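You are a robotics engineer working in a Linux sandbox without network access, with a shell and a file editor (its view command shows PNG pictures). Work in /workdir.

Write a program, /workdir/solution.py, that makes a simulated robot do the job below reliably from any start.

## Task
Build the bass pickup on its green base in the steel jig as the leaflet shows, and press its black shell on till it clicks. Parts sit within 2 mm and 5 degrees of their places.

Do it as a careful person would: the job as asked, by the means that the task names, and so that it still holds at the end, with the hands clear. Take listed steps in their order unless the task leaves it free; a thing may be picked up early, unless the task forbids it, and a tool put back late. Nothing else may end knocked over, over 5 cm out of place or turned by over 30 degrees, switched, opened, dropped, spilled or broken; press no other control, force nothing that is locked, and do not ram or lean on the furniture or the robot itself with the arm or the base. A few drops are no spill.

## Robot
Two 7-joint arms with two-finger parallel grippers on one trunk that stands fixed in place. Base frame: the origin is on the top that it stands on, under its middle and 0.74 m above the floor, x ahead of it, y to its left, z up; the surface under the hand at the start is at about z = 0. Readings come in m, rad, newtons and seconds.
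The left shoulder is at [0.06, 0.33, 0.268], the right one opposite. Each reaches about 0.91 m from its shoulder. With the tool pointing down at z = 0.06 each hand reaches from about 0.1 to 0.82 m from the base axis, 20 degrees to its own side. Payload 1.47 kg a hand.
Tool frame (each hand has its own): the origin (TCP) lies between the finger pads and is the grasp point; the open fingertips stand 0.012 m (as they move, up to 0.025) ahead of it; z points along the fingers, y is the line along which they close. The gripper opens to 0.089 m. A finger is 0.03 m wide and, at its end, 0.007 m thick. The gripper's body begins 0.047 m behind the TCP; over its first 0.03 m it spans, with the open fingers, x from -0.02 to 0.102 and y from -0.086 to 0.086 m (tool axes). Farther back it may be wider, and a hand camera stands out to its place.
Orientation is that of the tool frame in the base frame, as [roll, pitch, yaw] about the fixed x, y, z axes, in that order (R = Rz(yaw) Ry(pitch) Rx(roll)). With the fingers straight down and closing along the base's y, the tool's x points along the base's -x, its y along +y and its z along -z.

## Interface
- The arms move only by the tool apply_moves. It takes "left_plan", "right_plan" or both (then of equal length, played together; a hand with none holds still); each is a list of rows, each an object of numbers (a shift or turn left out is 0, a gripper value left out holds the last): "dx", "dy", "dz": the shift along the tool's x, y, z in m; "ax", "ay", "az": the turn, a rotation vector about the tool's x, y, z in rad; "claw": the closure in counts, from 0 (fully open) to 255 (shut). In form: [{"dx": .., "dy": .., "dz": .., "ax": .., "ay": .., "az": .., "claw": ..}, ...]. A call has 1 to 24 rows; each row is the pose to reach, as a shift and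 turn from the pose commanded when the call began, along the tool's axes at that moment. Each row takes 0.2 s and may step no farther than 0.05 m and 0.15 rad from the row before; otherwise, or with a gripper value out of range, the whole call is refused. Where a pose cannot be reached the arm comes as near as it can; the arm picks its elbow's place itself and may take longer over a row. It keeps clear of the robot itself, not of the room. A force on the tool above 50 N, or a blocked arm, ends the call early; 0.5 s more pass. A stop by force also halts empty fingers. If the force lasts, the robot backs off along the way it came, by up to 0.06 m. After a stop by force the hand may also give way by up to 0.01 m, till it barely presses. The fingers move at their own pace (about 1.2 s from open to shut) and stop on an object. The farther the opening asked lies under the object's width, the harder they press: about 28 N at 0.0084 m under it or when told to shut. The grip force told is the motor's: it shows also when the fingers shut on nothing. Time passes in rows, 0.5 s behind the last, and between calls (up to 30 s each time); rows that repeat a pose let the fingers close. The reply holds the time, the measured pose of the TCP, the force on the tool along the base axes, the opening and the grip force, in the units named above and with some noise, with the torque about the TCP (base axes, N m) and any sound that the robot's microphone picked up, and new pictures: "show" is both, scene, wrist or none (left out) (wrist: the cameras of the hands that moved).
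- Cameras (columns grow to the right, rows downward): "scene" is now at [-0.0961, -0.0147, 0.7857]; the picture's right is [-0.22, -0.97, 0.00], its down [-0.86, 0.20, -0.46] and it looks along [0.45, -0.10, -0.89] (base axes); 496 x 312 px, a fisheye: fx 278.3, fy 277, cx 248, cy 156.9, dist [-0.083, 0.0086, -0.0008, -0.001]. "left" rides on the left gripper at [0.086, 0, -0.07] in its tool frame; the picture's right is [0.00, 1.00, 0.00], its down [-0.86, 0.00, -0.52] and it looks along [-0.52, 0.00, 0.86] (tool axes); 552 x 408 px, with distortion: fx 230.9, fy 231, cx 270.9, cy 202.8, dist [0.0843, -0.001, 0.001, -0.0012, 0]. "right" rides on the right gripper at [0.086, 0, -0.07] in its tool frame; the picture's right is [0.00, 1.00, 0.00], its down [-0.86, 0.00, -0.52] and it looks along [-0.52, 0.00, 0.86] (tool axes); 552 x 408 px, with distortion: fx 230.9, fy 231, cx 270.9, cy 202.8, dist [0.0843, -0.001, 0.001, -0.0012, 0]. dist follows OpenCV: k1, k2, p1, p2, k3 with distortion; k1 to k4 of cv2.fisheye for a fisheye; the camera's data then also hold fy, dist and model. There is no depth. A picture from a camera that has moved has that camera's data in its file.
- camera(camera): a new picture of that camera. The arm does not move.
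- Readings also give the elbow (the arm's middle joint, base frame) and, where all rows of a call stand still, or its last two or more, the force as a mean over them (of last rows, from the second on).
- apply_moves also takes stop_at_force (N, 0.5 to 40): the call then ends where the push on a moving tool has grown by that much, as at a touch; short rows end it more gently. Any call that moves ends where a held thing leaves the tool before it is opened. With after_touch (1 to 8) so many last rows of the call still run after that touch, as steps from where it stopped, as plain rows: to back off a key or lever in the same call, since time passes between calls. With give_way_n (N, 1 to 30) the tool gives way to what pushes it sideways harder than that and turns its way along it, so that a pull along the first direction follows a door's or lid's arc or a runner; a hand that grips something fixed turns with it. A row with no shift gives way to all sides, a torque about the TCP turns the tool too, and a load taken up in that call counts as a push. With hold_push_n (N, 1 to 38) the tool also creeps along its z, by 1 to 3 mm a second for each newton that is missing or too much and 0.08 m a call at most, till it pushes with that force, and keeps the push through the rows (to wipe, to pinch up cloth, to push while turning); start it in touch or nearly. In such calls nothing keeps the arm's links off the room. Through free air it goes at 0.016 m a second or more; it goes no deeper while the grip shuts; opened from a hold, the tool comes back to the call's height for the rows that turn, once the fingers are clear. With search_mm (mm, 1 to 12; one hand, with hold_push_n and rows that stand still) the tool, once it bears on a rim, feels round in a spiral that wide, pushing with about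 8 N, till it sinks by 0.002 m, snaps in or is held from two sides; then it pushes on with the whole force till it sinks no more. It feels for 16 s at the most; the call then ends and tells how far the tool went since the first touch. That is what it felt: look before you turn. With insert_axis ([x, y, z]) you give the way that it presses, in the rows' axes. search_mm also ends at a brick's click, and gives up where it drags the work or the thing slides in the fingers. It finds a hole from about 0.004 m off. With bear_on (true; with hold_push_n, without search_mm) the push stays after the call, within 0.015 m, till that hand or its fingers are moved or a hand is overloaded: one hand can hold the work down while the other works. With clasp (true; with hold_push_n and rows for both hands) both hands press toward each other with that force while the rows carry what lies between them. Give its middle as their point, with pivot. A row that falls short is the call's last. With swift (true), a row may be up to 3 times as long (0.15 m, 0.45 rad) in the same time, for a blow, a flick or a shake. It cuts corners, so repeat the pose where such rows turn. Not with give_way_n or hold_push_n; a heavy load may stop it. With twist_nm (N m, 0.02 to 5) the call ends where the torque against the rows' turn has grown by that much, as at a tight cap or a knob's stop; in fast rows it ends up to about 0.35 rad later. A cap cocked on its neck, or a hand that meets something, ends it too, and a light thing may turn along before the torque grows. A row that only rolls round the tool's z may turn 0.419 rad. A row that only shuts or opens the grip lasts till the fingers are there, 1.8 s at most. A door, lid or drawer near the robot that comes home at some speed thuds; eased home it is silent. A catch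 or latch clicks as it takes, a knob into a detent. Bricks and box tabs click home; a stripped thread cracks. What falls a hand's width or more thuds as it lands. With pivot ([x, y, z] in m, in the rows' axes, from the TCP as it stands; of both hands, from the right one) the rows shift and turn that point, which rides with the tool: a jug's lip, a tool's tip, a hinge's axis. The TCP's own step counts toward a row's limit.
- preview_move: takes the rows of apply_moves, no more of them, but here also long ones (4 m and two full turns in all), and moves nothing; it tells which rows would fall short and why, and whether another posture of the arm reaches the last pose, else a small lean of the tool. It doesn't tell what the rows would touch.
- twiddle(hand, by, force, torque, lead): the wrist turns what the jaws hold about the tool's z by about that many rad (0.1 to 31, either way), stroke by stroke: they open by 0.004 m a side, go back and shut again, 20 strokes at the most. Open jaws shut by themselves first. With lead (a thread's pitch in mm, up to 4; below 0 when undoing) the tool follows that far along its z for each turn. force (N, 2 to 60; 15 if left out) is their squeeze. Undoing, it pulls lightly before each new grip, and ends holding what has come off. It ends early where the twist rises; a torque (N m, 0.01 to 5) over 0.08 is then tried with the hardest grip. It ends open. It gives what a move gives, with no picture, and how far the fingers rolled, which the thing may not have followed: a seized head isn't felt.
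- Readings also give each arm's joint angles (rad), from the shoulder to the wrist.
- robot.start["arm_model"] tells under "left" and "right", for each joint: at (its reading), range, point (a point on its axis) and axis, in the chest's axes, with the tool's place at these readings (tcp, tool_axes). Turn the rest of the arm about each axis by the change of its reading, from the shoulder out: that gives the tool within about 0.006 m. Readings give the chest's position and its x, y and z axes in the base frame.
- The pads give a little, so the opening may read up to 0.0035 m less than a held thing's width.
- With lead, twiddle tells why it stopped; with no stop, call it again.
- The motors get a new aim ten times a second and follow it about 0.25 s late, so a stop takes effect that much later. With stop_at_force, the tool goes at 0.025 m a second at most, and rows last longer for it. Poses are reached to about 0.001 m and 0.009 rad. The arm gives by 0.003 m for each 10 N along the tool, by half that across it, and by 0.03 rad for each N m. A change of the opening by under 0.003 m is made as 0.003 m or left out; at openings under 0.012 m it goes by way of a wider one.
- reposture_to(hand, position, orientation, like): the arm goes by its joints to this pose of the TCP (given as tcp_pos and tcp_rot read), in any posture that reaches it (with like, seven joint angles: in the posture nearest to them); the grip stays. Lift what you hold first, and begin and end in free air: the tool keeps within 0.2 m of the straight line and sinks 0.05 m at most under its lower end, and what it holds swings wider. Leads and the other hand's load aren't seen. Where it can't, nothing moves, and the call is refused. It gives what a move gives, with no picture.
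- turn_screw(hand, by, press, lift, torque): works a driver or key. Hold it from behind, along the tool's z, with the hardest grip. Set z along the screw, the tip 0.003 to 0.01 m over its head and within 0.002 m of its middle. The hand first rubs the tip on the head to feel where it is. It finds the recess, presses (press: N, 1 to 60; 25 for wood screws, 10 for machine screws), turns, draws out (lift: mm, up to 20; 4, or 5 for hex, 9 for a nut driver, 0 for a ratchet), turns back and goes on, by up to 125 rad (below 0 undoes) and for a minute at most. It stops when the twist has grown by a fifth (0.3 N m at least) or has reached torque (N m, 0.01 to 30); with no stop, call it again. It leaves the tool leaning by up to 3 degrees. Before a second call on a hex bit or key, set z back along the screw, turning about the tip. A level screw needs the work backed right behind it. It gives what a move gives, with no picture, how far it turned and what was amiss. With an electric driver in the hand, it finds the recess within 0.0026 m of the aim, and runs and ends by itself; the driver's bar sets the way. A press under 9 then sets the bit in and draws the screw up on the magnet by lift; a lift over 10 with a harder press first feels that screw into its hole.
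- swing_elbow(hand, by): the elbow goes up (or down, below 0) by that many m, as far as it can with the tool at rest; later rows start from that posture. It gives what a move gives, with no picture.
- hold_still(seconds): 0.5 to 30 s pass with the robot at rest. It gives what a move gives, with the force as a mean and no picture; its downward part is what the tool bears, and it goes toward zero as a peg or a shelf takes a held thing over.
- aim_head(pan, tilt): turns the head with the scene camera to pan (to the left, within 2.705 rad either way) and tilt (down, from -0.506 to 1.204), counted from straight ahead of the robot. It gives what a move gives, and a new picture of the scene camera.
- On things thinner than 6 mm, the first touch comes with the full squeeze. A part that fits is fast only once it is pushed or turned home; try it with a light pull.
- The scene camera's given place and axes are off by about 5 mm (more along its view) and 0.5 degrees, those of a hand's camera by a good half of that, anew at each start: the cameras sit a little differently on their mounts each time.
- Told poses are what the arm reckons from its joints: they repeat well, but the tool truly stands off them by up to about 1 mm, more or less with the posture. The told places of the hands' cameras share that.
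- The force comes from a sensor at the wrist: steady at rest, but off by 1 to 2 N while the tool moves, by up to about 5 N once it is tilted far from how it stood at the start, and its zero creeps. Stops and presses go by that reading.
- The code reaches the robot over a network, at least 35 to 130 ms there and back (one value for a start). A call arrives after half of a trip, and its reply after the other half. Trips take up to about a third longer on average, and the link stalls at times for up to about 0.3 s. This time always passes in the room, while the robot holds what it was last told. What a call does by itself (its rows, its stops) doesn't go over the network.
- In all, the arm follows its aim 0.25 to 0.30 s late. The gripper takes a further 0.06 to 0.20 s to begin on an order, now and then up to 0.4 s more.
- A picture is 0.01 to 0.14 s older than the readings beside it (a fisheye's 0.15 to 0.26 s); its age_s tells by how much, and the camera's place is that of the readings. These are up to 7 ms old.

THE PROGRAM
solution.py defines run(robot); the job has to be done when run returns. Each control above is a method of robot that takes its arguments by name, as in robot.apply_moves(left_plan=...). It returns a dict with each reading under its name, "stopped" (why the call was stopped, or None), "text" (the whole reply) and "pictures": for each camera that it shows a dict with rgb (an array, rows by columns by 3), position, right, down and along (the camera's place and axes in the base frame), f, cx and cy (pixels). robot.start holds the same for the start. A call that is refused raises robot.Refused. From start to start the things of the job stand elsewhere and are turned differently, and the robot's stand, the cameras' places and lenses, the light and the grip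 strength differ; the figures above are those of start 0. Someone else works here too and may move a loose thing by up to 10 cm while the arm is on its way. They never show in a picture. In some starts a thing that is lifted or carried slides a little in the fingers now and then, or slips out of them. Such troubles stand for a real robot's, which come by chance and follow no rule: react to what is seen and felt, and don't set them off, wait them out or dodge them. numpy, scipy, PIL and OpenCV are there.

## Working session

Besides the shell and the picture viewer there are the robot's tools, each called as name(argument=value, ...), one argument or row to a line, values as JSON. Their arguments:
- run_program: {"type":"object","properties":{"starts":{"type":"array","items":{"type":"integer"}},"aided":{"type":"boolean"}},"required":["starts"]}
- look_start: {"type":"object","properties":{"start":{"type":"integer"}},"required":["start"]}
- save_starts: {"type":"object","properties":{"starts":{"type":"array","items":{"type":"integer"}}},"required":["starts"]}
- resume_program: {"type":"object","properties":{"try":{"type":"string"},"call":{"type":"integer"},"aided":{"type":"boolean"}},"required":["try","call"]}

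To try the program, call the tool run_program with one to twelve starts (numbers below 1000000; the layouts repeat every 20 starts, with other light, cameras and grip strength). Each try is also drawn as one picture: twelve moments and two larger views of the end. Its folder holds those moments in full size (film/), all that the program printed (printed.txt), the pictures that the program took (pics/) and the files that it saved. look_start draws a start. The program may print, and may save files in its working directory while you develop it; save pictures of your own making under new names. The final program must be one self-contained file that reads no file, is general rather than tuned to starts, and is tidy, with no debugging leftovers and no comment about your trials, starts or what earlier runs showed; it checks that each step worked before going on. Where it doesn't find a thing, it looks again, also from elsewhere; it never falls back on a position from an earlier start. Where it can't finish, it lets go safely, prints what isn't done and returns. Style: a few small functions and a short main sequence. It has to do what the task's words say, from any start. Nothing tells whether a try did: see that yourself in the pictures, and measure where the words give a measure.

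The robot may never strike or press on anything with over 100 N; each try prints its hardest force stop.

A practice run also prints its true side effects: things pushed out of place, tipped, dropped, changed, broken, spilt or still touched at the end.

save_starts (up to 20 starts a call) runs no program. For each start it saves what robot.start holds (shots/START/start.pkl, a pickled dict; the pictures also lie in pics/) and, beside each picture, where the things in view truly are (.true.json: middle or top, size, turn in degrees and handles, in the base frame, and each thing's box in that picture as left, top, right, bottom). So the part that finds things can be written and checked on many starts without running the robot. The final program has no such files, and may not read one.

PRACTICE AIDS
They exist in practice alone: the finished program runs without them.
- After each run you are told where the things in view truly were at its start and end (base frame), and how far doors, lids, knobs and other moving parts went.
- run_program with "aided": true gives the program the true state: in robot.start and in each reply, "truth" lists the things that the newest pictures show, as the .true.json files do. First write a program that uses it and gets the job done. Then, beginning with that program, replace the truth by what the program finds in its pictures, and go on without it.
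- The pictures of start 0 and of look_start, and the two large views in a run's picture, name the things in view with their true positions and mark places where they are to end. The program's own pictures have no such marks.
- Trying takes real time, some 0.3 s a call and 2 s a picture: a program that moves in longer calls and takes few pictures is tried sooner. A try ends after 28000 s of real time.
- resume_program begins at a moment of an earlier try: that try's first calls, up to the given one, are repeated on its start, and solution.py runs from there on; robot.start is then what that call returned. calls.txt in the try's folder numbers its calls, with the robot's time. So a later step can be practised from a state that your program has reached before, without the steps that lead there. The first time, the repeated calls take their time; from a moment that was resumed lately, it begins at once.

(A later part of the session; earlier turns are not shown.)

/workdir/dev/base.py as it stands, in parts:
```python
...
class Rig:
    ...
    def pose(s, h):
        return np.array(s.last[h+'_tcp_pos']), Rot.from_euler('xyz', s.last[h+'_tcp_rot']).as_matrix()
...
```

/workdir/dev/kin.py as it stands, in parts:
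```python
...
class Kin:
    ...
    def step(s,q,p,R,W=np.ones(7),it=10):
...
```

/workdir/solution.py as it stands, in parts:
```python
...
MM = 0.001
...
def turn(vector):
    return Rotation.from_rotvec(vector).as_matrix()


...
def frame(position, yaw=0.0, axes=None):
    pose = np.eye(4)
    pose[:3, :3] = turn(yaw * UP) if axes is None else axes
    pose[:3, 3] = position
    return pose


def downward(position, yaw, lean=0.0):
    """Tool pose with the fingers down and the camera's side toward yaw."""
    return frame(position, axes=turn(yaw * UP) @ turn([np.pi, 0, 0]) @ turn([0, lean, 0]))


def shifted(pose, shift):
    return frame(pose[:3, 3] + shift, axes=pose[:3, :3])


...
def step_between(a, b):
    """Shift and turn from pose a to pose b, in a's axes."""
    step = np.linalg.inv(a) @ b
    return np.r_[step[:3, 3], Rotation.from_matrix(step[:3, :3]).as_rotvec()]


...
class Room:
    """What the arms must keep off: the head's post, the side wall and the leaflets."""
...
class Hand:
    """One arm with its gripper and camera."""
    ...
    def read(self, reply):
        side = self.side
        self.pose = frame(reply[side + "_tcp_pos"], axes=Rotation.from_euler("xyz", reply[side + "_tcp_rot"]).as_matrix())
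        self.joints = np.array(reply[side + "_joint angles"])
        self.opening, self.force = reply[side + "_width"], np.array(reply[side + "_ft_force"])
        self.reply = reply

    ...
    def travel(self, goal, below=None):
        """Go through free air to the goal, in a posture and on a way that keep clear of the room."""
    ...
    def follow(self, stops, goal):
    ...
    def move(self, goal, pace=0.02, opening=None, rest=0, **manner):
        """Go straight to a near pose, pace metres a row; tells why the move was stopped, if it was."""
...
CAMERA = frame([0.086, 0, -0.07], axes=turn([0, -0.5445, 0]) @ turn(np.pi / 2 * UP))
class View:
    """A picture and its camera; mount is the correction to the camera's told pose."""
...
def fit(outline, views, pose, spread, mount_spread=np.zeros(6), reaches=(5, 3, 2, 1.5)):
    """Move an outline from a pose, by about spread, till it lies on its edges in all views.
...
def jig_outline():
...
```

```bash
cd /workdir; cut -c1-190 runs/006_start0/printed.txt | head -60; ls runs/006_start0/pics/*.png | xargs -n1 basename | tr '\n' ' '
```

```text
  look  cam-tcp [ 0.304 -0.673 -0.055] yaw -3.14
  look  cam-tcp [ 0.39  -0.044  0.217] yaw 1.57
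  look  cam-tcp [ 0.804 -0.443 -0.233] yaw -0.0
  look  cam-tcp [ 0.641 -0.615 -0.237] yaw -1.57
  look  cam-tcp [ 0.37  -0.398 -0.501] yaw -1.57
jig [241.25  39.68   0.12  -0.07   0.03 -89.87] 0.6870868957021636 [ 1.851  2.241  2.756  2.127 -2.203 -3.594]
  look  cam-tcp [ 0.733 -1.004  0.299] yaw -1.38
  look  cam-tcp [ 0.565 -0.587 -0.187] yaw -1.38
bar [293.55 258.68  14.68   0.    -0.   -79.49] 0.6648270736615303
  look  cam-tcp [ 0.514 -0.931 -0.083] yaw -1.39
   down [293.7  258.3   42.8  179.79  -0.17 -79.53] F [0.1 0.2 0.2] w 0.0296 0.0 None []
  look  cam-tcp [ 0.54  -0.634 -0.201] yaw -1.39
   shut [293.7  258.3   42.8  179.79  -0.06 -79.53] F [0.3 0.1 0.3] w 0.0088 28.2 None []
  look shut cam-tcp [ 0.553 -0.631 -0.187] yaw -1.39
   up [293.3  258.6   72.7  179.79  -0.06 -79.53] F [-0.3  0.1 -0.2] w 0.0088 27.8 None []
  look up cam-tcp [ 0.832 -0.638 -0.387] yaw -1.39
  look over cam-tcp [ 0.419 -0.492 -0.087] yaw -1.57
     keeper bar [0.229, 0.04, 0.047] -90.0 0 [0.043, 0.05]
     pickup base [0.241, 0.04, 0.023] -90.0 0 [0.012, 0.034]
   near [229.4   38.9   50.   179.97   0.11 -89.67] F [ 0.1  0.1 -0.1] w 0.0088 28.0 None []
  look near cam-tcp [ 0.423 -0.686 -0.155] yaw -1.57
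     keeper bar [0.229, 0.04, 0.025] -90.0 0 [0.021, 0.028]
     pickup base [0.241, 0.04, 0.023] -90.0 0 [0.012, 0.034]
   in [ 230.3    38.9    45.9  -179.91   -0.06  -89.67] F [0.3 0.4 0.8] w 0.0088 28.0 stopped in row 5 (left hand): the force on the tool changed by as much as was asked; the commanded pose 
dz 3.6400724328165475
  look in cam-tcp [ 0.305 -0.745 -0.083] yaw -1.57
     keeper bar [0.23, 0.039, 0.021] -90.0 0 [0.017, 0.024]
     pickup base [0.241, 0.04, 0.023] -90.0 0 [0.012, 0.034]
   open [ 230.     38.7    45.8  -179.91   -0.06  -89.67] F [0.1 0.1 0.2] w 0.0161 0.1 None []
  look done cam-tcp [ 0.493 -0.59  -0.223] yaw -1.56
     keeper bar [0.23, 0.039, 0.021] -90.0 0 [0.018, 0.025]
     pickup base [0.241, 0.04, 0.023] -90.0 0 [0.012, 0.034]
  look  cam-tcp [ 0.831 -0.902 -0.165] yaw -1.38
  look  cam-tcp [ 0.398 -0.91  -0.155] yaw -1.38
bar [347.56 268.57  14.32  -0.    -0.   -79.15] 0.6031487077563292
  look  cam-tcp [ 0.578 -0.781 -0.551] yaw -1.38
   down [ 347.2   268.6    42.2  -179.98    0.    -79.07] F [0.2 0.3 0.4] w 0.0299 0.1 None []
  look  cam-tcp [ 0.453 -0.451 -0.205] yaw -1.38
   shut [ 347.1   268.7    42.2  -179.98    0.    -79.07] F [0.1 0.3 0.4] w 0.0088 28.2 None []
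  look shut cam-tcp [ 0.464 -0.54  -0.201] yaw -1.38
   up [ 347.4   268.8    72.7  -179.98    0.    -79.07] F [0.4 0.1 0.2] w 0.0088 27.4 None []
  look up cam-tcp [ 0.382 -0.757 -0.115] yaw -1.38
  look over cam-tcp [ 0.557 -0.789 -0.473] yaw -1.56
     keeper bar [0.23, 0.039, 0.021] -90.0 0 [0.018, 0.025]
     keeper bar [0.253, 0.04, 0.047] -90.0 0 [0.044, 0.051]
     pickup base [0.241, 0.04, 0.023] -90.0 0 [0.012, 0.034]
   near [ 252.8    40.     50.1  -179.91    0.11  -89.61] F [ 0.3  0.4 -0.1] w 0.0088 28.0 None []
  look near cam-tcp [ 0.575 -0.844 -0.433] yaw -1.56
     keeper bar [0.23, 0.039, 0.021] -90.0 0 [0.018, 0.025]
     keeper bar [0.253, 0.04, 0.025] -90.0 0 [0.022, 0.029]
     pickup base [0.241, 0.04, 0.023] -90.0 0 [0.012, 0.034]
   in [ 253.1    39.3    42.8  -179.91    0.    -89.61] F [0.1 0.4 0.5] w 0.0088 28.0 stopped in row 6 (left hand): the force on the tool changed by as much as was asked; the commanded pose 
dz 0.8105383938618385
  look in cam-tcp [ 0.659 -1.026 -0.033] yaw -1.56
     keeper bar [0.23, 0.039, 0.021] -90.0 0 [0.017, 0.024]
     keeper bar [0.253, 0.04, 0.018] -89.0 0 [0.015, 0.022]
     pickup base [0.241, 0.04, 0.023] -90.0 0 [0.012, 0.034]
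   open [ 253.     39.4    42.7  -179.91    0.11  -90.13] F [0.2 0.2 0. ] w 0.0161 0.0 None []
  look done cam-tcp [ 0.722 -0.643 -0.441] yaw -1.57
     keeper bar [0.23, 0.039, 0.021] -90.0 0 [0.018, 0.025]
000_left.png 000_right.png 000_scene.png 004_left.png 007_left.png 009_left.png 012_left.png 014_left.png 016_left.png 018_left.png 021_left.png 023_left.png 025_left.png 027_left.png 030_left.png 037_left.png 039_left.png 043_left.png 045_left.png 047_left.png 050_left.png 052_left.png 054_left.png 056_left.png 059_left.png 063_left.png 066_left.png 069_left.png 
```

```bash
cd /workdir && cat > dev/crop.py <<'EOF'
import sys,cv2,numpy as np
# crop.py out cols scale x0 y0 x1 y1 files (after 180 deg rotation)
out,cols,S=sys.argv[1],int(sys.argv[2]),float(sys.argv[3]); x0,y0,x1,y1=map(int,sys.argv[4:8]); ims=[]
for f in sys.argv[8:]:
    im=cv2.imread(f)[::-1,::-1][y0:y1,x0:x1]
    im=cv2.resize((255*(im/255.)**0.75).astype(np.uint8),None,fx=S,fy=S,interpolation=cv2.INTER_CUBIC)
    cv2.putText(im,f.split('/')[-1][:-4],(5,16),0,0.5,(0,255,255),1); ims.append(im)
while len(ims)%cols: ims.append(ims[0]*0)
cv2.imwrite(out,np.vstack([np.hstack(ims[i:i+cols]) for i in range(0,len(ims),cols)]))
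EOF
python3 dev/crop.py tmp/a.png 4 2.2 175 90 385 310 runs/006_start0/pics/0{18,25,27,30,37,39,43,54,63,66,69,56}_left.png
```

```text
(no output)
```

View /workdir/tmp/a.png

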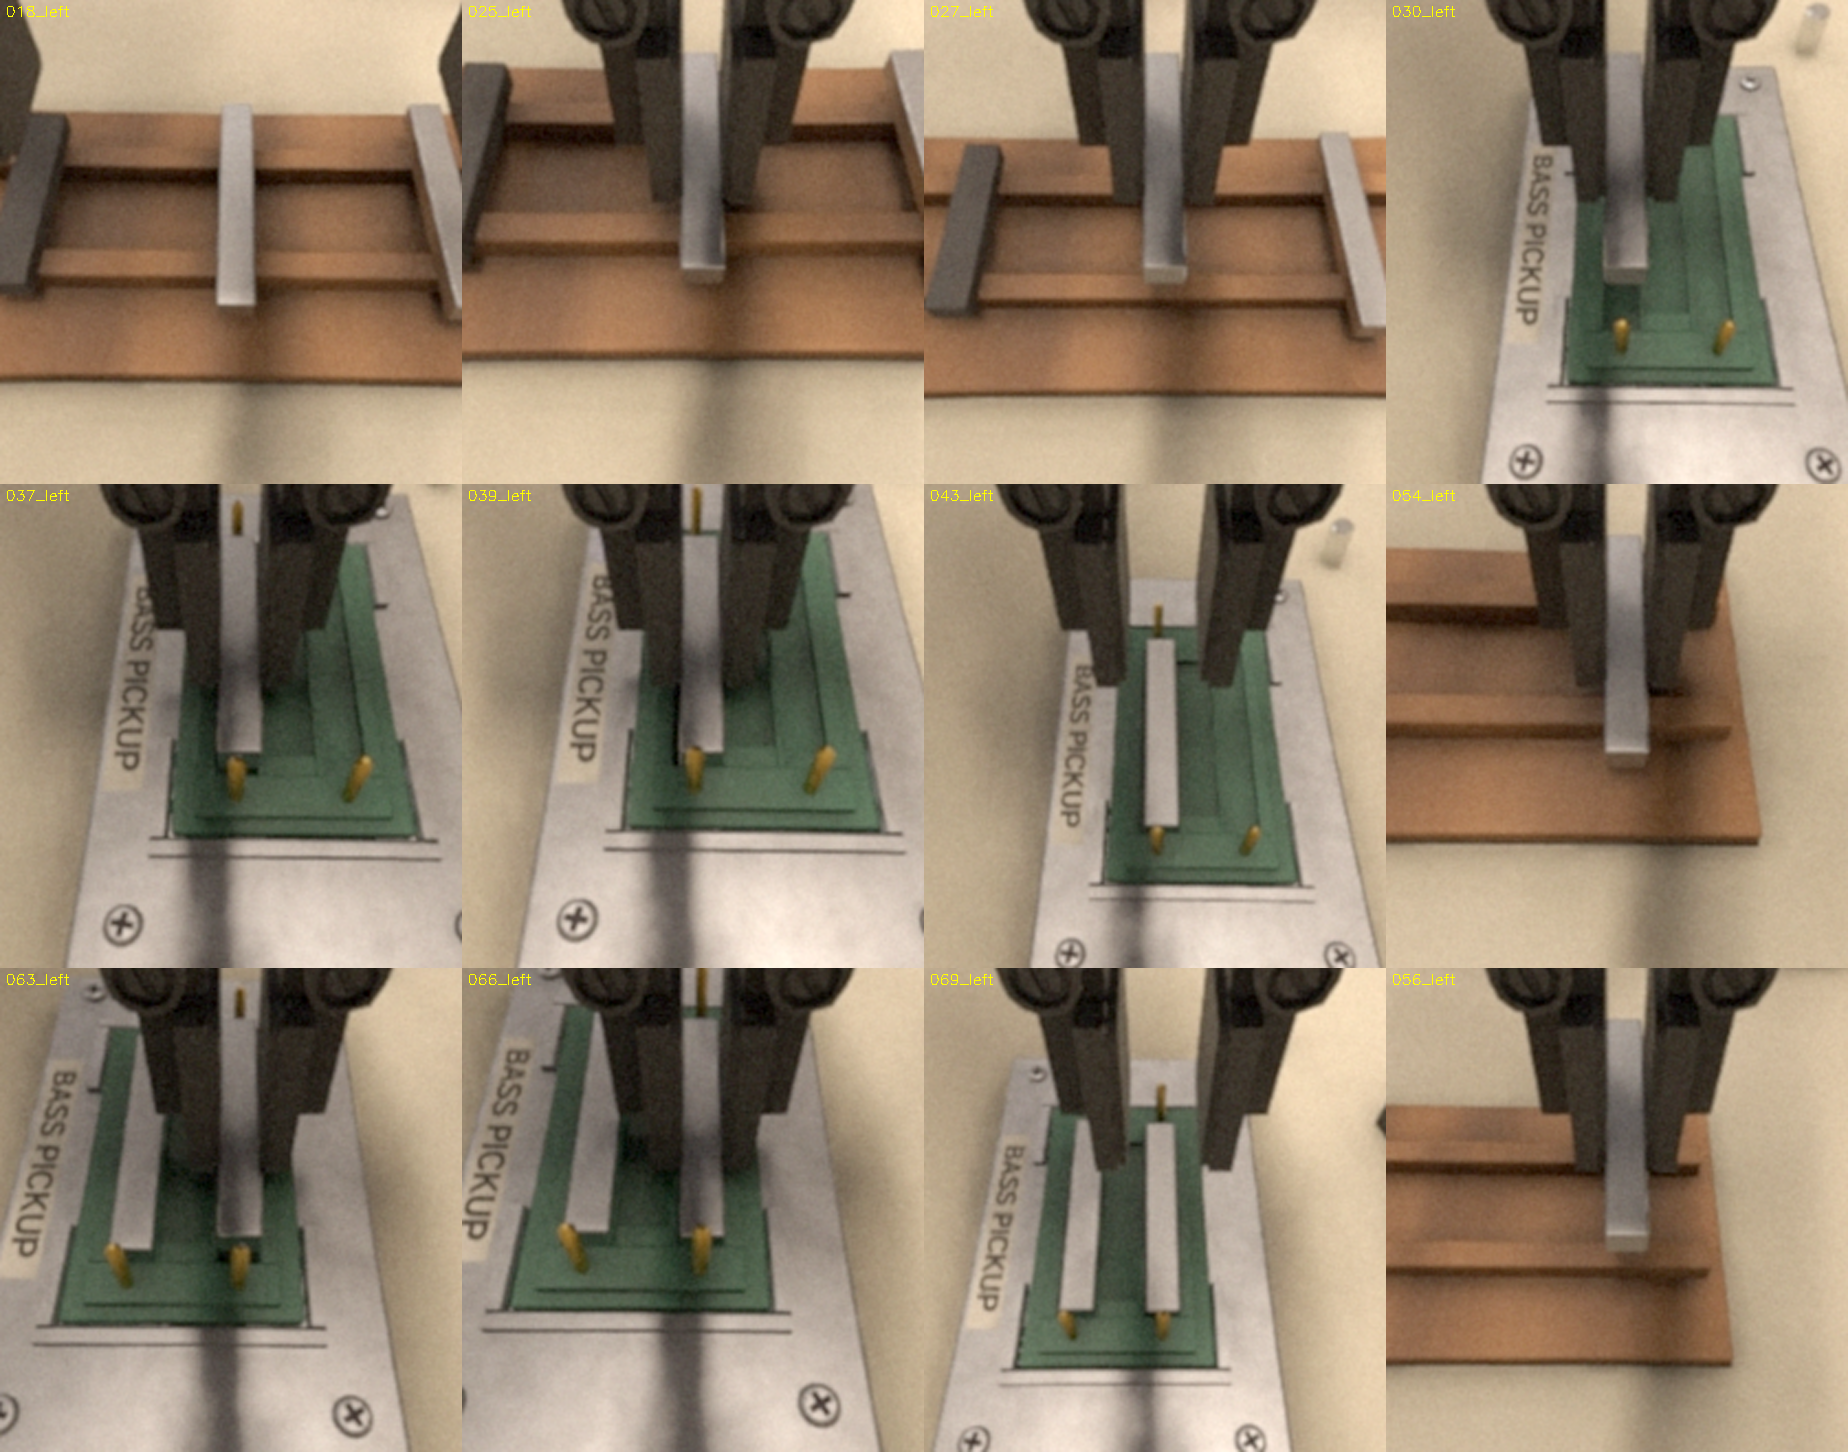

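```bash
cd /workdir && cat > dev/ex5.py <<'EOF'
def show(p): return np.r_[p[:3,3]*1000,np.degrees(Rotation.from_matrix(p[:3,:3]).as_euler('xyz'))].round(2)
def run(robot):
    np.set_printoptions(precision=2,suppress=True,linewidth=170)
    L,R=Hand(robot,'left'),Hand(robot,'right'); L.other,R.other=R,L
    L.room=R.room=Room(-0.53,[frame([0.475,-0.015,0],np.radians(-3))])
    h=L; h.mount=np.zeros(6); S={}
    def look():
        r=robot.camera(camera=h.side); return View(r['pictures'][h.side],h.mount)
    R.travel(downward([0.38,-0.33,0.2],2.0))
    V=[]
    for yaw,back in ((np.pi,0.0),(np.pi/2,.04),(0,0.01),(-np.pi/2,0.04),(-np.pi/2,0.0)):
        h.travel(downward(np.array([0.241,0.04,0.075])-back*np.array([np.cos(yaw),np.sin(yaw),0]),yaw)); V.append(look())
    J=jig_outline()
    jig,met,h.mount=fit(J,V,frame([0.241,0.04,0],np.radians(-90)),[.005,.005,.001,.002,.002,.05],[.003]*3+[.006]*3,reaches=(9,6,4,2,1.5,1.5))
    print('jig',show(jig),met,h.mount*1000)
    def log(tag):
        v=look(); P,met,_=fit(J,[v],jig,[.002,.002,.002,.003,.003,.02],reaches=(3,2,1.5))
        told=v.told@np.linalg.inv(CAMERA); vis=jig@np.linalg.inv(P)@told
        a=h.aim[:3,3]
        print(tag.ljust(10),'tcp',(h.pose[:3,3]-a)*1000,'cam',(told[:3,3]-a)*1000,'vis',(vis[:3,3]-a)*1000,'rot tcp',step_between(h.aim,h.pose)[3:]*1000,'cam',step_between(h.aim,told)[3:]*1000,'t',h.reply['t'])
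    home=downward([0.241,0.04,0.075],-np.pi/2)
    h.move(home,opening=0.05,rest=4)
    for i in range(4):
        log('rest'); h.read(robot.hold_still(seconds=0.5))
    for i in range(4):
        h.move(shifted(home,[0,0,0.008]),pace=0.01); log('up')
        h.move(home,pace=0.002); log('down2')
    for i in range(4):
        h.move(shifted(home,[0,0,0.008]),pace=0.01,rest=3); log('up rest')
        h.move(home,pace=0.002,stop_at_force=4); log('guard')
    for i in range(8):
        h.move(shifted(home,[0,0,-0.001*i]),pace=0.002); log('step')
    for i in range(8):
        h.move(shifted(home,[0.0002*i,0,-0.007]),pace=0.002); log('side')
    for i in range(3):
        h.travel(downward([0.3,0.15,0.1],-1)); h.travel(home); log('travel'); h.move(home); log('null')
EOF
cat src/*.py dev/ex5.py > solution.py
```

```text
(no output)
```

run_program(
  starts=[0],
  aided=true,
)

```text
start 0: the program ran to its end; ended at 73 s after 100 calls; force stops 0; side effects: none; picture: runs/007_start0/film.png
truly, at the start (base frame, m): ferrite bar middle [0.239, 0.249, 0.018], turned -79.0 degrees; keeper bar middle [0.293, 0.259, 0.018], turned -79.0 degrees; keeper bar middle [0.347, 0.269, 0.018], turned -79.0 degrees; pickup coil middle [0.263, -0.085, 0.006], turned 97.0 degrees; pickup coil middle [0.223, -0.245, 0.006], turned 47.0 degrees; pole piece middle [0.361, -0.078, 0.008], turned -6.0 degrees; pole piece middle [0.358, -0.017, 0.008], turned 5.0 degrees; pole piece middle [0.305, 0.14, 0.008], turned 64.0 degrees; pole piece middle [0.387, -0.016, 0.008], turned 164.0 degrees; pole piece middle [0.343, -0.327, 0.008], turned 2.0 degrees; pickup shell middle [0.374, 0.057, 0.011], turned 108.0 degrees; pole stand middle [0.366, -0.16, 0.006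], turned -90.0 degrees; leaflet middle [0.571, -0.02, 0.133], turned -93.0 degrees; ribbed board middle [0.293, 0.259, 0.007], turned -79.0 degrees; pickup base middle [0.241, 0.04, 0.023], turned -90.0 degrees; scrap tray middle [0.316, 0.46, 0.014], turned -90.0 degrees
truly, at the end (base frame, m): ferrite bar middle [0.239, 0.249, 0.018], turned -79.0 degrees; keeper bar middle [0.293, 0.259, 0.018], turned -79.0 degrees; keeper bar middle [0.347, 0.269, 0.018], turned -79.0 degrees; pickup coil middle [0.263, -0.085, 0.006], turned 97.0 degrees; pickup coil middle [0.223, -0.245, 0.006], turned 47.0 degrees; pole piece middle [0.126, 0.045, 0.008], turned -139.0 degrees; pole piece middle [0.109, -0.001, 0.008], turned 3.0 degrees; pole piece middle [0.358, -0.017, 0.008], turned 5.0 degrees; pole piece middle [0.387, -0.016, 0.008], turned 164.0 degrees; pole piece middle [0.343, -0.327, 0.008], turned 2.0 degrees; pickup shell middle [0.374, 0.057, 0.011], turned 108.0 degrees; pickup base middle [0.241, 0.04, 0.023], turned -90.0 degrees; ribbed board middle [0.293, 0.259, 0.007], turned -79.0 degrees; pole stand middle [0.366, -0.16, 0.006], turned -90.0 degrees; leaflet middle [0.571, -0.02, 0.133], turned -93.0 degrees; scrap tray middle [0.316, 0.46, 0.014], turned -90.0 degrees
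1.78] t 49.8
step       tcp [-0.3  0.3 -0.4] cam [ 0.53 -0.38 -0.4 ] vis [ 0.39 -1.22 -0.06] rot tcp [-0.41 -0.    2.2 ] cam [-1.53  1.17  1.61] t 50.7
step       tcp [-0.3  0.2 -0.1] cam [ 0.28 -0.67 -0.4 ] vis [ 0.24 -0.85 -0.26] rot tcp [-0.41 -0.    2.2 ] cam [-2.    1.08  1.33] t 51.6
step       tcp [-0.4  0.3 -0.2] cam [ 0.4  -0.18 -0.6 ] vis [ 0.3  -0.66 -0.48] rot tcp [-1.59 -0.    2.2 ] cam [-2.01  1.17  1.59] t 52.5
step       tcp [-0.4  0.3 -0.3] cam [ 0.29 -0.37 -0.6 ] vis [ 0.27 -1.11 -0.02] rot tcp [-1.59 -0.    2.2 ] cam [-1.9   1.08  1.46] t 53.4
side       tcp [-0.4  0.4 -0.4] cam [ 0.28 -0.38 -0.61] vis [ 0.29 -1.1  -0.18] rot tcp [-0.41 -0.    2.2 ] cam [-1.83  1.22  1.37] t 54.3
side       tcp [-0.7  0.3 -0.4] cam [ 0.08 -0.38 -0.61] vis [ 0.15 -1.19 -0.03] rot tcp [-0.41 -0.    2.2 ] cam [-1.83  1.22  1.42] t 55.2
side       tcp [ 0.5  0.2 -0.2] cam [ 1.1  -0.5  -0.63] vis [ 0.86 -1.15 -0.26] rot tcp [-0.41 -0.    2.2 ] cam [-2.08  1.53  1.69] t 56.2
side       tcp [ 0.2  0.1 -0.2] cam [ 0.71 -0.5  -0.63] vis [ 0.55 -0.94 -0.36] rot tcp [-0.41 -0.    2.2 ] cam [-2.02  1.53  1.8 ] t 57.1
side       tcp [ 0.   0.1 -0.2] cam [ 0.53 -0.51 -0.63] vis [ 0.33 -1.   -0.36] rot tcp [-0.41 -0.    2.2 ] cam [-2.    1.5   1.92] t 58.0
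side       tcp [-0.2  0.1 -0.2] cam [ 0.33 -0.5  -0.63] vis [ 0.15 -0.99 -0.35] rot tcp [-0.41 -0.    2.2 ] cam [-2.    1.53  1.92] t 58.9
side       tcp [-0.4  0.1 -0.2] cam [ 0.13 -0.51 -0.62] vis [-0.09 -1.01 -0.33] rot tcp [-0.41 -0.    2.2 ] cam [-2.    1.47  1.92] t 59.8
side       tcp [ 0.4 -0.1 -0.3] cam [ 0.99 -0.79 -0.62] vis [ 0.99 -1.35 -0.29] rot tcp [-0.41 -0.    2.2 ] cam [-1.79  1.3   1.39] t 60.8
travel     tcp [0.1 0.  0.3] cam [ 0.55 -0.8   0.16] vis [ 0.59 -1.37  0.37] rot tcp [0.59 2.   0.2 ] cam [-1.32  2.78 -0.7 ] t 64.1
null       tcp [0.  0.1 0.2] cam [ 0.55 -0.77  0.1 ] vis [ 0.57 -1.14  0.19] rot tcp [0.59 2.   0.2 ] cam [-1.37  2.42 -0.7 ] t 65.8
travel     tcp [-0.8 -0.1 -0.3] cam [-0.4 -0.9 -0.4] vis [-0.42 -1.37  0.1 ] rot tcp [ 0.59 -3.    1.2 ] cam [-1.43 -0.    2.45] t 68.3
null       tcp [ 0.2 -0.3 -0.2] cam [ 0.72 -1.05 -0.38] vis [ 0.66 -1.43 -0.19] rot tcp [-1.59  2.    0.21] cam [-1.89  2.11 -0.53] t 69.2
travel     tcp [ 0.1 -0.3 -0.5] cam [ 0.44 -0.78 -0.49] vis [ 0.53 -1.36 -0.31] rot tcp [-1.59 -1.    0.2 ] cam [-4.08  1.11 -0.86] t 71.8
null       tcp [ 0.2 -0.3 -0.5] cam [ 0.61 -0.89 -0.39] vis [ 0.69 -1.49 -0.25] rot tcp [-1.59 -1.    0.2 ] cam [-3.38 -0.14 -0.67] t 72.7
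```

```bash
cd /workdir; cat runs/007_start0/printed.txt
```

```text
jig [241.32  39.75   0.12  -0.04   0.04 -90.02] 0.6893348053436948 [ 1.98  2.28  2.7   2.36 -3.63 -0.99]
rest       tcp [-0.5  0.2  0.3] cam [-0.09 -0.39 -0.  ] vis [-0.   -0.86  0.18] rot tcp [-0.41 -0.    2.2 ] cam [-1.94  1.25  1.71] t 19.6
rest       tcp [-0.5  0.2  0.3] cam [ 0.01 -0.39 -0.1 ] vis [ 0.04 -0.94  0.23] rot tcp [-0.41 -0.    2.2 ] cam [-1.94  1.25  1.71] t 20.8
rest       tcp [-0.5  0.2  0.3] cam [-0.09 -0.39 -0.12] vis [ 0.13 -0.88  0.23] rot tcp [-0.41 -0.    2.2 ] cam [-1.91  1.28  1.67] t 22.0
rest       tcp [-0.5  0.2  0.3] cam [-0.09 -0.39 -0.1 ] vis [-0.03 -0.92  0.21] rot tcp [-0.41 -0.    2.2 ] cam [-1.94  1.25  1.71] t 23.2
up         tcp [ 0.1  0.4 -0.4] cam [ 0.39 -0.49 -0.72] vis [ 0.48 -0.91 -0.47] rot tcp [-0.41 -0.    2.2 ] cam [-1.95  1.3   1.41] t 25.2
down2      tcp [ 0.3 -0.2  0.1] cam [ 0.91 -0.86 -0.07] vis [ 0.79 -1.41  0.16] rot tcp [-1.59 -0.    2.2 ] cam [-1.99  0.8   1.76] t 26.7
up         tcp [0.  0.3 0.2] cam [ 0.42 -0.6  -0.13] vis [ 0.4  -0.99  0.35] rot tcp [-0.41 -0.    2.2 ] cam [-1.65  1.53  1.63] t 27.6
down2      tcp [ 0.1  0.  -0.2] cam [ 0.77 -0.85 -0.36] vis [ 0.72 -1.1  -0.13] rot tcp [-1.59 -0.    2.2 ] cam [-2.17  0.71  1.4 ] t 29.1
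up         tcp [ 0.   0.  -0.1] cam [ 0.44 -0.61 -0.44] vis [ 0.49 -1.01 -0.12] rot tcp [-0.41 -0.    2.2 ] cam [-1.74  1.61  1.8 ] t 30.0
down2      tcp [ 0.   0.2 -0.2] cam [ 0.68 -0.55 -0.38] vis [ 0.56 -0.71 -0.31] rot tcp [-1.59 -0.    2.2 ] cam [-2.22  0.86  1.58] t 31.6
up         tcp [0.2 0.1 0.4] cam [ 0.82 -1.13  0.33] vis [ 0.82 -1.27  0.64] rot tcp [-0.41 -0.    2.2 ] cam [-1.46  1.89  1.33] t 32.5
down2      tcp [-0.3  0.3 -0.1] cam [-0.02 -0.56 -0.26] vis [-0.01 -0.93 -0.24] rot tcp [-1.59 -0.    2.2 ] cam [-2.27  0.75  1.58] t 34.0
up rest    tcp [0.3 0.  0.1] cam [ 1.08 -0.8  -0.21] vis [ 0.86 -0.96 -0.08] rot tcp [-0.41 -0.    2.2 ] cam [-1.8   1.34  1.27] t 35.5
guard      tcp [ 0.2  0.2 -0.6] cam [ 0.9  -0.64 -0.85] vis [ 0.84 -1.01 -0.46] rot tcp [-1.59 -0.    2.2 ] cam [-2.3   0.58  1.89] t 37.0
up rest    tcp [ 0.3  0.  -0.5] cam [ 0.92 -0.47 -0.57] vis [ 0.73 -0.97 -0.44] rot tcp [-0.41 -0.    2.2 ] cam [-1.65  0.89  1.68] t 38.5
guard      tcp [ 0.1  0.1 -0.2] cam [ 0.95 -0.76 -0.38] vis [ 0.9  -0.93 -0.2 ] rot tcp [-1.59 -0.    2.2 ] cam [-2.33  0.94  1.34] t 40.0
up rest    tcp [0.1 0.3 0. ] cam [ 0.58 -0.6  -0.51] vis [ 0.67 -0.93 -0.26] rot tcp [-0.41 -0.    2.2 ] cam [-2.02  1.34  1.47] t 41.5
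guard      tcp [-0.2  0.3 -0.5] cam [ 0.57 -0.56 -0.48] vis [ 0.54 -0.84 -0.2 ] rot tcp [-1.59 -0.    2.2 ] cam [-2.39  0.94  1.6 ] t 43.1
up rest    tcp [0.  0.6 0.1] cam [ 0.4  -0.19 -0.1 ] vis [ 0.37 -0.51 -0.02] rot tcp [-0.41 -0.    2.2 ] cam [-1.89  1.25  1.53] t 44.6
guard      tcp [ 0.1 -0.1  0.1] cam [ 0.17 -0.85 -0.15] vis [ 0.23 -1.05  0.1 ] rot tcp [-1.59 -0.    2.2 ] cam [-2.24  0.67  1.49] t 46.1
step       tcp [0.1 0.  0.1] cam [ 0.29 -0.9   0.08] vis [ 0.36 -0.99  0.15] rot tcp [-0.41 -0.    2.2 ] cam [-1.84  1.39  1.44] t 47.0
step       tcp [0.  0.2 0.2] cam [ 0.39 -0.76 -0.07] vis [ 0.39 -1.09  0.01] rot tcp [-1.59 -0.    2.2 ] cam [-1.9   0.8   1.46] t 47.9
step       tcp [-0.2  0.   0. ] cam [ 0.3  -0.69 -0.02] vis [ 0.36 -0.95 -0.08] rot tcp [-1.59 -0.    2.2 ] cam [-2.03  1.3   1.69] t 48.8
step       tcp [-0.1 -0.1 -0.2] cam [ 0.4  -0.56 -0.48] vis [ 0.31 -0.87 -0.15] rot tcp [-1.59 -0.    2.2 ] cam [-2.11  0.94  1.78] t 49.8
step       tcp [-0.3  0.3 -0.4] cam [ 0.53 -0.38 -0.4 ] vis [ 0.39 -1.22 -0.06] rot tcp [-0.41 -0.    2.2 ] cam [-1.53  1.17  1.61] t 50.7
step       tcp [-0.3  0.2 -0.1] cam [ 0.28 -0.67 -0.4 ] vis [ 0.24 -0.85 -0.26] rot tcp [-0.41 -0.    2.2 ] cam [-2.    1.08  1.33] t 51.6
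step       tcp [-0.4  0.3 -0.2] cam [ 0.4  -0.18 -0.6 ] vis [ 0.3  -0.66 -0.48] rot tcp [-1.59 -0.    2.2 ] cam [-2.01  1.17  1.59] t 52.5
step       tcp [-0.4  0.3 -0.3] cam [ 0.29 -0.37 -0.6 ] vis [ 0.27 -1.11 -0.02] rot tcp [-1.59 -0.    2.2 ] cam [-1.9   1.08  1.46] t 53.4
side       tcp [-0.4  0.4 -0.4] cam [ 0.28 -0.38 -0.61] vis [ 0.29 -1.1  -0.18] rot tcp [-0.41 -0.    2.2 ] cam [-1.83  1.22  1.37] t 54.3
side       tcp [-0.7  0.3 -0.4] cam [ 0.08 -0.38 -0.61] vis [ 0.15 -1.19 -0.03] rot tcp [-0.41 -0.    2.2 ] cam [-1.83  1.22  1.42] t 55.2
side       tcp [ 0.5  0.2 -0.2] cam [ 1.1  -0.5  -0.63] vis [ 0.86 -1.15 -0.26] rot tcp [-0.41 -0.    2.2 ] cam [-2.08  1.53  1.69] t 56.2
side       tcp [ 0.2  0.1 -0.2] cam [ 0.71 -0.5  -0.63] vis [ 0.55 -0.94 -0.36] rot tcp [-0.41 -0.    2.2 ] cam [-2.02  1.53  1.8 ] t 57.1
side       tcp [ 0.   0.1 -0.2] cam [ 0.53 -0.51 -0.63] vis [ 0.33 -1.   -0.36] rot tcp [-0.41 -0.    2.2 ] cam [-2.    1.5   1.92] t 58.0
side       tcp [-0.2  0.1 -0.2] cam [ 0.33 -0.5  -0.63] vis [ 0.15 -0.99 -0.35] rot tcp [-0.41 -0.    2.2 ] cam [-2.    1.53  1.92] t 58.9
side       tcp [-0.4  0.1 -0.2] cam [ 0.13 -0.51 -0.62] vis [-0.09 -1.01 -0.33] rot tcp [-0.41 -0.    2.2 ] cam [-2.    1.47  1.92] t 59.8
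side       tcp [ 0.4 -0.1 -0.3] cam [ 0.99 -0.79 -0.62] vis [ 0.99 -1.35 -0.29] rot tcp [-0.41 -0.    2.2 ] cam [-1.79  1.3   1.39] t 60.8
travel     tcp [0.1 0.  0.3] cam [ 0.55 -0.8   0.16] vis [ 0.59 -1.37  0.37] rot tcp [0.59 2.   0.2 ] cam [-1.32  2.78 -0.7 ] t 64.1
null       tcp [0.  0.1 0.2] cam [ 0.55 -0.77  0.1 ] vis [ 0.57 -1.14  0.19] rot tcp [0.59 2.   0.2 ] cam [-1.37  2.42 -0.7 ] t 65.8
travel     tcp [-0.8 -0.1 -0.3] cam [-0.4 -0.9 -0.4] vis [-0.42 -1.37  0.1 ] rot tcp [ 0.59 -3.    1.2 ] cam [-1.43 -0.    2.45] t 68.3
null       tcp [ 0.2 -0.3 -0.2] cam [ 0.72 -1.05 -0.38] vis [ 0.66 -1.43 -0.19] rot tcp [-1.59  2.    0.21] cam [-1.89  2.11 -0.53] t 69.2
travel     tcp [ 0.1 -0.3 -0.5] cam [ 0.44 -0.78 -0.49] vis [ 0.53 -1.36 -0.31] rot tcp [-1.59 -1.    0.2 ] cam [-4.08  1.11 -0.86] t 71.8
null       tcp [ 0.2 -0.3 -0.5] cam [ 0.61 -0.89 -0.39] vis [ 0.69 -1.49 -0.25] rot tcp [-1.59 -1.    0.2 ] cam [-3.38 -0.14 -0.67] t 72.7
```

```bash
cd /workdir && cat > dev/ex6.py <<'EOF'
def run(robot):
    np.set_printoptions(precision=2,suppress=True,linewidth=220)
    L,R=Hand(robot,'left'),Hand(robot,'right'); L.other,R.other=R,L
    L.room=R.room=Room(-0.53,[frame([0.475,-0.015,0],np.radians(-3))])
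    h=L
    R.travel(downward([0.38,-0.33,0.2],2.0))
    def sweep(tag,home,step,n,rep=False,**kw):
        h.travel(home); E=[]
        for i in range(n):
            g=frame(home[:3,3]+np.array(step[:3])*i*MM,axes=turn(np.array(step[3:])*i*MM)@home[:3,:3])
            if rep: h.follow([h.joints],g)
            else: h.move(g,**kw)
            E.append(np.r_[h.pose[:3,3]-home[:3,3],Rotation.from_matrix(h.pose[:3,:3]@home[:3,:3].T).as_rotvec()]*1000)
        print(tag,step); print(np.round(E,1).T)
    a=downward([0.241,0.04,0.075],-np.pi/2); b=downward([0.2414,0.0403,0.075],-np.pi/4)
    sweep('x',a,[.15,0,0,0,0,0],20)
    sweep('y',a,[0,.15,0,0,0,0],20)
    sweep('x45',b,[.15,0,0,0,0,0],20)
    sweep('z45',b,[0,0,-.15,0,0,0],20)
    sweep('yaw',a,[0,0,0,0,0,1.5],20)
    sweep('ry',a,[0,0,0,0,1.5,0],20)
    sweep('xrep',a,[.15,0,0,0,0,0],14,rep=True)
    sweep('xgive',a,[.15,0,0,0,0,0],14,give_way_n=10)
EOF
cat src/*.py dev/ex6.py > solution.py
```

```text
(no output)
```

run_program(
  starts=[0],
  aided=true,
)

```text
start 0: the program crashed; ended at 111 s after 129 calls; force stops 0; side effects: none; picture: runs/008_start0/film.png
truly, at the start (base frame, m): ferrite bar middle [0.239, 0.249, 0.018], turned -79.0 degrees; keeper bar middle [0.293, 0.259, 0.018], turned -79.0 degrees; keeper bar middle [0.347, 0.269, 0.018], turned -79.0 degrees; pickup coil middle [0.263, -0.085, 0.006], turned 97.0 degrees; pickup coil middle [0.223, -0.245, 0.006], turned 47.0 degrees; pole piece middle [0.361, -0.078, 0.008], turned -6.0 degrees; pole piece middle [0.358, -0.017, 0.008], turned 5.0 degrees; pole piece middle [0.305, 0.14, 0.008], turned 64.0 degrees; pole piece middle [0.387, -0.016, 0.008], turned 164.0 degrees; pole piece middle [0.343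, -0.327, 0.008], turned 2.0 degrees; pickup shell middle [0.374, 0.057, 0.011], turned 108.0 degrees; pole stand middle [0.366, -0.16, 0.006], turned -90.0 degrees; leaflet middle [0.571, -0.02, 0.133], turned -93.0 degrees; ribbed board middle [0.293, 0.259, 0.007], turned -79.0 degrees; pickup base middle [0.241, 0.04, 0.023], turned -90.0 degrees; scrap tray middle [0.316, 0.46, 0.014], turned -90.0 degrees
truly, at the end (base frame, m): ferrite bar middle [0.239, 0.249, 0.018], turned -79.0 degrees; keeper bar middle [0.293, 0.259, 0.018], turned -79.0 degrees; keeper bar middle [0.347, 0.269, 0.018], turned -79.0 degrees; pickup coil middle [0.263, -0.085, 0.006], turned 97.0 degrees; pickup coil middle [0.223, -0.245, 0.006], turned 47.0 degrees; pole piece middle [0.361, -0.078, 0.008], turned -6.0 degrees; pole piece middle [0.358, -0.017, 0.008], turned 5.0 degrees; pole piece middle [0.305, 0.14, 0.008], turned 64.0 degrees; pole piece middle [0.387, -0.016, 0.008], turned 164.0 degrees; pole piece middle [0.343, -0.327, 0.008], turned 2.0 degrees; pickup shell middle [0.374, 0.057, 0.011], turned 108.0 degrees; pickup base middle [0.241, 0.04, 0.023], turned -90.0 degrees; ribbed board middle [0.293, 0.259, 0.007], turned -79.0 degrees; pole stand middle [0.366, -0.16, 0.006], turned -90.0 degrees; leaflet middle [0.571, -0.02, 0.133], turned -93.0 degrees; scrap tray middle [0.316, 0.46, 0.014], turned -90.0 degrees
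[-0.3 -0.3 -0.3 -0.3 -0.3 -0.3 -0.3 -0.3 -0.3 -0.3 -0.3 -0.3 -0.3 -0.3 -0.3 -0.3 -0.3 -0.3 -0.3 -0.3]
 [-3.6 -3.6 -3.6 -3.6 -3.6 -3.6 -3.6 -3.6 -3.6 -3.6 -3.6 -3.6 -3.6 -3.6 -3.6 -3.6 -3.6 -3.6 -3.6 -3.6]]
yaw [0, 0, 0, 0, 0, 1.5]
[[ 0.1  0.1  0.1  0.1  0.1  0.1  0.1  0.1  0.1  0.1  0.1  0.1  0.1  0.1  0.1  0.1  0.1  0.1  0.1  0.1]
 [ 0.1  0.   0.   0.   0.1  0.   0.   0.   0.1  0.   0.1  0.1  0.1  0.1  0.1  0.1  0.1  0.1  0.1  0.1]
 [-0.4 -0.3 -0.3 -0.3 -0.4 -0.4 -0.4 -0.4 -0.4 -0.4 -0.4 -0.4 -0.4 -0.4 -0.4 -0.5 -0.5 -0.5 -0.5 -0.5]
 [-2.  -2.  -2.  -2.  -2.  -2.  -2.  -2.  -2.  -2.  -2.  -2.  -2.  -2.  -2.  -2.  -2.  -2.  -2.  -2. ]
 [ 1.6  1.6  1.6  1.6  1.6  1.6  1.6  1.6  1.6  1.6  1.6  1.6  1.6  1.6  1.6  1.6  1.6  1.6  1.6  1.6]
 [-0.2 -0.2 -0.2 -0.2  8.8  8.8  8.8  8.8  8.8  8.8 16.8 16.8 16.8 16.8 16.8 25.8 25.8 25.8 25.8 25.8]]
ry [0, 0, 0, 0, 1.5, 0]
[[ 0.1  0.1  0.1  0.1  0.1  0.4  0.2  0.2  0.2  0.2  0.2  0.3  0.3  0.3  0.3  0.3  0.3  0.3  0.4  0.4]
 [ 0.1  0.1  0.1  0.1  0.1 -0.4  0.   0.   0.   0.   0.  -0.1 -0.1 -0.1 -0.1 -0.1 -0.1  0.  -0.1 -0.1]
 [-0.5 -0.5 -0.5 -0.5 -0.5  0.9  0.5  0.6  0.6  0.6  0.6  0.6  0.5  0.5  0.5  0.5  0.5  0.4  0.5  0.5]
 [-2.  -2.  -2.  -2.  -2.  -2.  -0.  -0.  -0.  -0.  -0.   2.   2.   2.   2.   2.   2.   4.9  2.9  2.9]
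 [ 1.6  1.6  1.6  1.6  1.6 10.6 10.6 10.6 10.6 10.6 10.6 19.6 19.6 19.6 19.6 19.6 19.6 28.6 28.6 28.6]
 [ 3.8  3.8  3.8  3.8  3.8  2.8  2.8  2.8  2.8  2.8  2.8  3.8  3.8  3.8  3.8  3.8  3.8  3.9  3.8  3.8]]
Traceback (most recent call last):
  File "solution.py", line 468, in run
    sweep('xrep',a,[.15,0,0,0,0,0],14,rep=True)
    ~~~~~^^^^^^^^^^^^^^^^^^^^^^^^^^^^^^^^^^^^^^
  File "solution.py", line 457, in sweep
    if rep: h.follow([h.joints],g)
            ~~~~~~~~^^^^^^^^^^^^^^
  File "solution.py", line 255, in follow
    for posture, pose in zip(stops, [*self.chain.tools(stops)[:-1], goal]):
                                      ~~~~~~~~~~~~~~~~^^^^^^^
  File "solution.py", line 108, in tools
    return self.links(q)[:, 7] @ self.tool
           ~~~~~~~~~~^^^
  File "solution.py", line 100, in links
    for point, axis, angles in zip(self.points, self.axes, q.T):
                                                           ^^^
AttributeError: 'list' object has no attribute 'T'
```

```bash
cd /workdir; head -42 runs/008_start0/printed.txt
```

```text
x [0.15, 0, 0, 0, 0, 0]
[[-0.1 -0.1 -0.1 -0.2  1.1  1.   1.   1.   1.   1.   2.   1.9  1.9  1.9  1.9  1.9  2.9  2.9  2.9  2.9]
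 [ 0.2  0.2  0.2  0.2  0.   0.   0.  -0.1  0.   0.  -0.1 -0.1 -0.1 -0.1 -0.1 -0.1 -0.6 -0.6 -0.6 -0.6]
 [ 0.2  0.2  0.2  0.2  0.1  0.1  0.2  0.2  0.1  0.1  0.2  0.2  0.2  0.2  0.2  0.2  0.1  0.1  0.1  0.1]
 [-3.  -3.  -3.  -3.  -3.  -3.  -3.  -3.  -3.  -3.  -3.  -3.  -3.  -3.  -3.  -3.  -3.  -3.  -3.  -3. ]
 [ 1.6  1.6  1.6  1.6  1.6  1.6  1.6  1.6  1.6  1.6  1.6  1.6  1.6  1.6  1.6  1.6  1.6  1.6  1.6  1.6]
 [-2.2 -2.2 -2.2 -2.2 -2.2 -2.2 -2.2 -2.2 -2.2 -2.2 -2.2 -2.2 -2.2 -2.2 -2.2 -2.2 -2.2 -2.2 -2.2 -2.2]]
y [0, 0.15, 0, 0, 0, 0]
[[-0.2 -0.2 -0.2 -0.2 -0.2 -0.2 -0.2  0.1  0.   0.   0.   0.   0.   0.   0.1  0.1  0.1  0.1  0.1  0.1]
 [ 0.3  0.3  0.3  0.3  0.3  0.3  0.3  1.4  1.3  1.3  1.3  1.3  1.3  1.3  2.3  2.3  2.3  2.3  2.3  2.3]
 [ 0.1  0.1  0.1  0.1  0.1  0.1  0.1 -0.1 -0.1 -0.1 -0.1 -0.1 -0.1 -0.1  0.1  0.1  0.1  0.1  0.1  0.1]
 [-3.  -3.  -3.  -3.  -3.  -3.  -3.  -3.  -3.  -3.  -3.  -3.  -3.  -3.  -3.  -3.  -3.  -3.  -3.  -3. ]
 [ 1.6  1.6  1.6  1.6  1.6  1.6  1.6  1.6  1.6  1.6  1.6  1.6  1.6  1.6  1.6  1.6  1.6  1.6  1.6  1.6]
 [-2.2 -2.2 -2.2 -2.2 -2.2 -2.2 -2.2 -2.2 -2.2 -2.2 -2.2 -2.2 -2.2 -2.2 -2.2 -2.2 -2.2 -2.2 -2.2 -2.2]]
x45 [0.15, 0, 0, 0, 0, 0]
[[ 0.2  0.2  0.2  0.2  0.2  0.2  0.2  1.3  1.2  1.2  1.2  1.2  1.2  1.2  2.7  2.6  2.6  2.6  2.6  2.6]
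 [ 0.   0.   0.   0.   0.   0.   0.  -0.3 -0.4 -0.4 -0.4 -0.3 -0.4 -0.4  0.6  0.5  0.5  0.5  0.5  0.5]
 [-0.2 -0.2 -0.2 -0.2 -0.2 -0.2 -0.2 -0.4 -0.3 -0.3 -0.3 -0.3 -0.3 -0.3 -0.3 -0.3 -0.3 -0.3 -0.3 -0.3]
 [-2.5 -2.5 -2.5 -2.5 -2.5 -2.5 -2.5 -2.5 -2.5 -2.5 -2.5 -2.5 -2.5 -2.5 -2.5 -2.5 -2.5 -2.5 -2.5 -2.5]
 [-0.3 -0.3 -0.3 -0.3 -0.3 -0.3 -0.3 -0.3 -0.3 -0.3 -0.3 -0.3 -0.3 -0.3 -0.3 -0.3 -0.3 -0.3 -0.3 -0.3]
 [-3.6 -3.6 -3.6 -3.6 -3.6 -3.6 -3.6 -3.6 -3.6 -3.6 -3.6 -3.6 -3.6 -3.6 -3.6 -3.6 -3.6 -3.6 -3.6 -3.6]]
z45 [0, 0, -0.15, 0, 0, 0]
[[ 0.2  0.2  0.2  0.2  0.2  0.2  0.2  0.2  0.2  0.2  0.2  0.2  0.2  0.2  0.2  0.2  0.2  0.2  0.2  0.2]
 [-0.1 -0.1 -0.1 -0.1 -0.1 -0.1 -0.1 -0.1  0.1  0.1  0.1  0.1  0.1  0.1  0.1  0.1  0.1 -0.2 -0.2 -0.2]
 [-0.4 -0.4 -0.4 -0.4 -0.4 -0.4 -0.4 -0.4 -1.6 -1.4 -1.5 -1.5 -1.5 -1.5 -1.5 -1.5 -1.5 -2.5 -2.4 -2.4]
 [-2.5 -2.5 -2.5 -2.5 -2.5 -2.5 -2.5 -2.5 -2.5 -2.5 -2.5 -2.5 -2.5 -2.5 -2.5 -2.5 -2.5 -2.5 -2.5 -2.5]
 [-0.3 -0.3 -0.3 -0.3 -0.3 -0.3 -0.3 -0.3 -0.3 -0.3 -0.3 -0.3 -0.3 -0.3 -0.3 -0.3 -0.3 -0.3 -0.3 -0.3]
 [-3.6 -3.6 -3.6 -3.6 -3.6 -3.6 -3.6 -3.6 -3.6 -3.6 -3.6 -3.6 -3.6 -3.6 -3.6 -3.6 -3.6 -3.6 -3.6 -3.6]]
yaw [0, 0, 0, 0, 0, 1.5]
[[ 0.1  0.1  0.1  0.1  0.1  0.1  0.1  0.1  0.1  0.1  0.1  0.1  0.1  0.1  0.1  0.1  0.1  0.1  0.1  0.1]
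 [ 0.1  0.   0.   0.   0.1  0.   0.   0.   0.1  0.   0.1  0.1  0.1  0.1  0.1  0.1  0.1  0.1  0.1  0.1]
 [-0.4 -0.3 -0.3 -0.3 -0.4 -0.4 -0.4 -0.4 -0.4 -0.4 -0.4 -0.4 -0.4 -0.4 -0.4 -0.5 -0.5 -0.5 -0.5 -0.5]
 [-2.  -2.  -2.  -2.  -2.  -2.  -2.  -2.  -2.  -2.  -2.  -2.  -2.  -2.  -2.  -2.  -2.  -2.  -2.  -2. ]
 [ 1.6  1.6  1.6  1.6  1.6  1.6  1.6  1.6  1.6  1.6  1.6  1.6  1.6  1.6  1.6  1.6  1.6  1.6  1.6  1.6]
 [-0.2 -0.2 -0.2 -0.2  8.8  8.8  8.8  8.8  8.8  8.8 16.8 16.8 16.8 16.8 16.8 25.8 25.8 25.8 25.8 25.8]]
ry [0, 0, 0, 0, 1.5, 0]
[[ 0.1  0.1  0.1  0.1  0.1  0.4  0.2  0.2  0.2  0.2  0.2  0.3  0.3  0.3  0.3  0.3  0.3  0.3  0.4  0.4]
 [ 0.1  0.1  0.1  0.1  0.1 -0.4  0.   0.   0.   0.   0.  -0.1 -0.1 -0.1 -0.1 -0.1 -0.1  0.  -0.1 -0.1]
 [-0.5 -0.5 -0.5 -0.5 -0.5  0.9  0.5  0.6  0.6  0.6  0.6  0.6  0.5  0.5  0.5  0.5  0.5  0.4  0.5  0.5]
 [-2.  -2.  -2.  -2.  -2.  -2.  -0.  -0.  -0.  -0.  -0.   2.   2.   2.   2.   2.   2.   4.9  2.9  2.9]
 [ 1.6  1.6  1.6  1.6  1.6 10.6 10.6 10.6 10.6 10.6 10.6 19.6 19.6 19.6 19.6 19.6 19.6 28.6 28.6 28.6]
 [ 3.8  3.8  3.8  3.8  3.8  2.8  2.8  2.8  2.8  2.8  2.8  3.8  3.8  3.8  3.8  3.8  3.8  3.9  3.8  3.8]]
```

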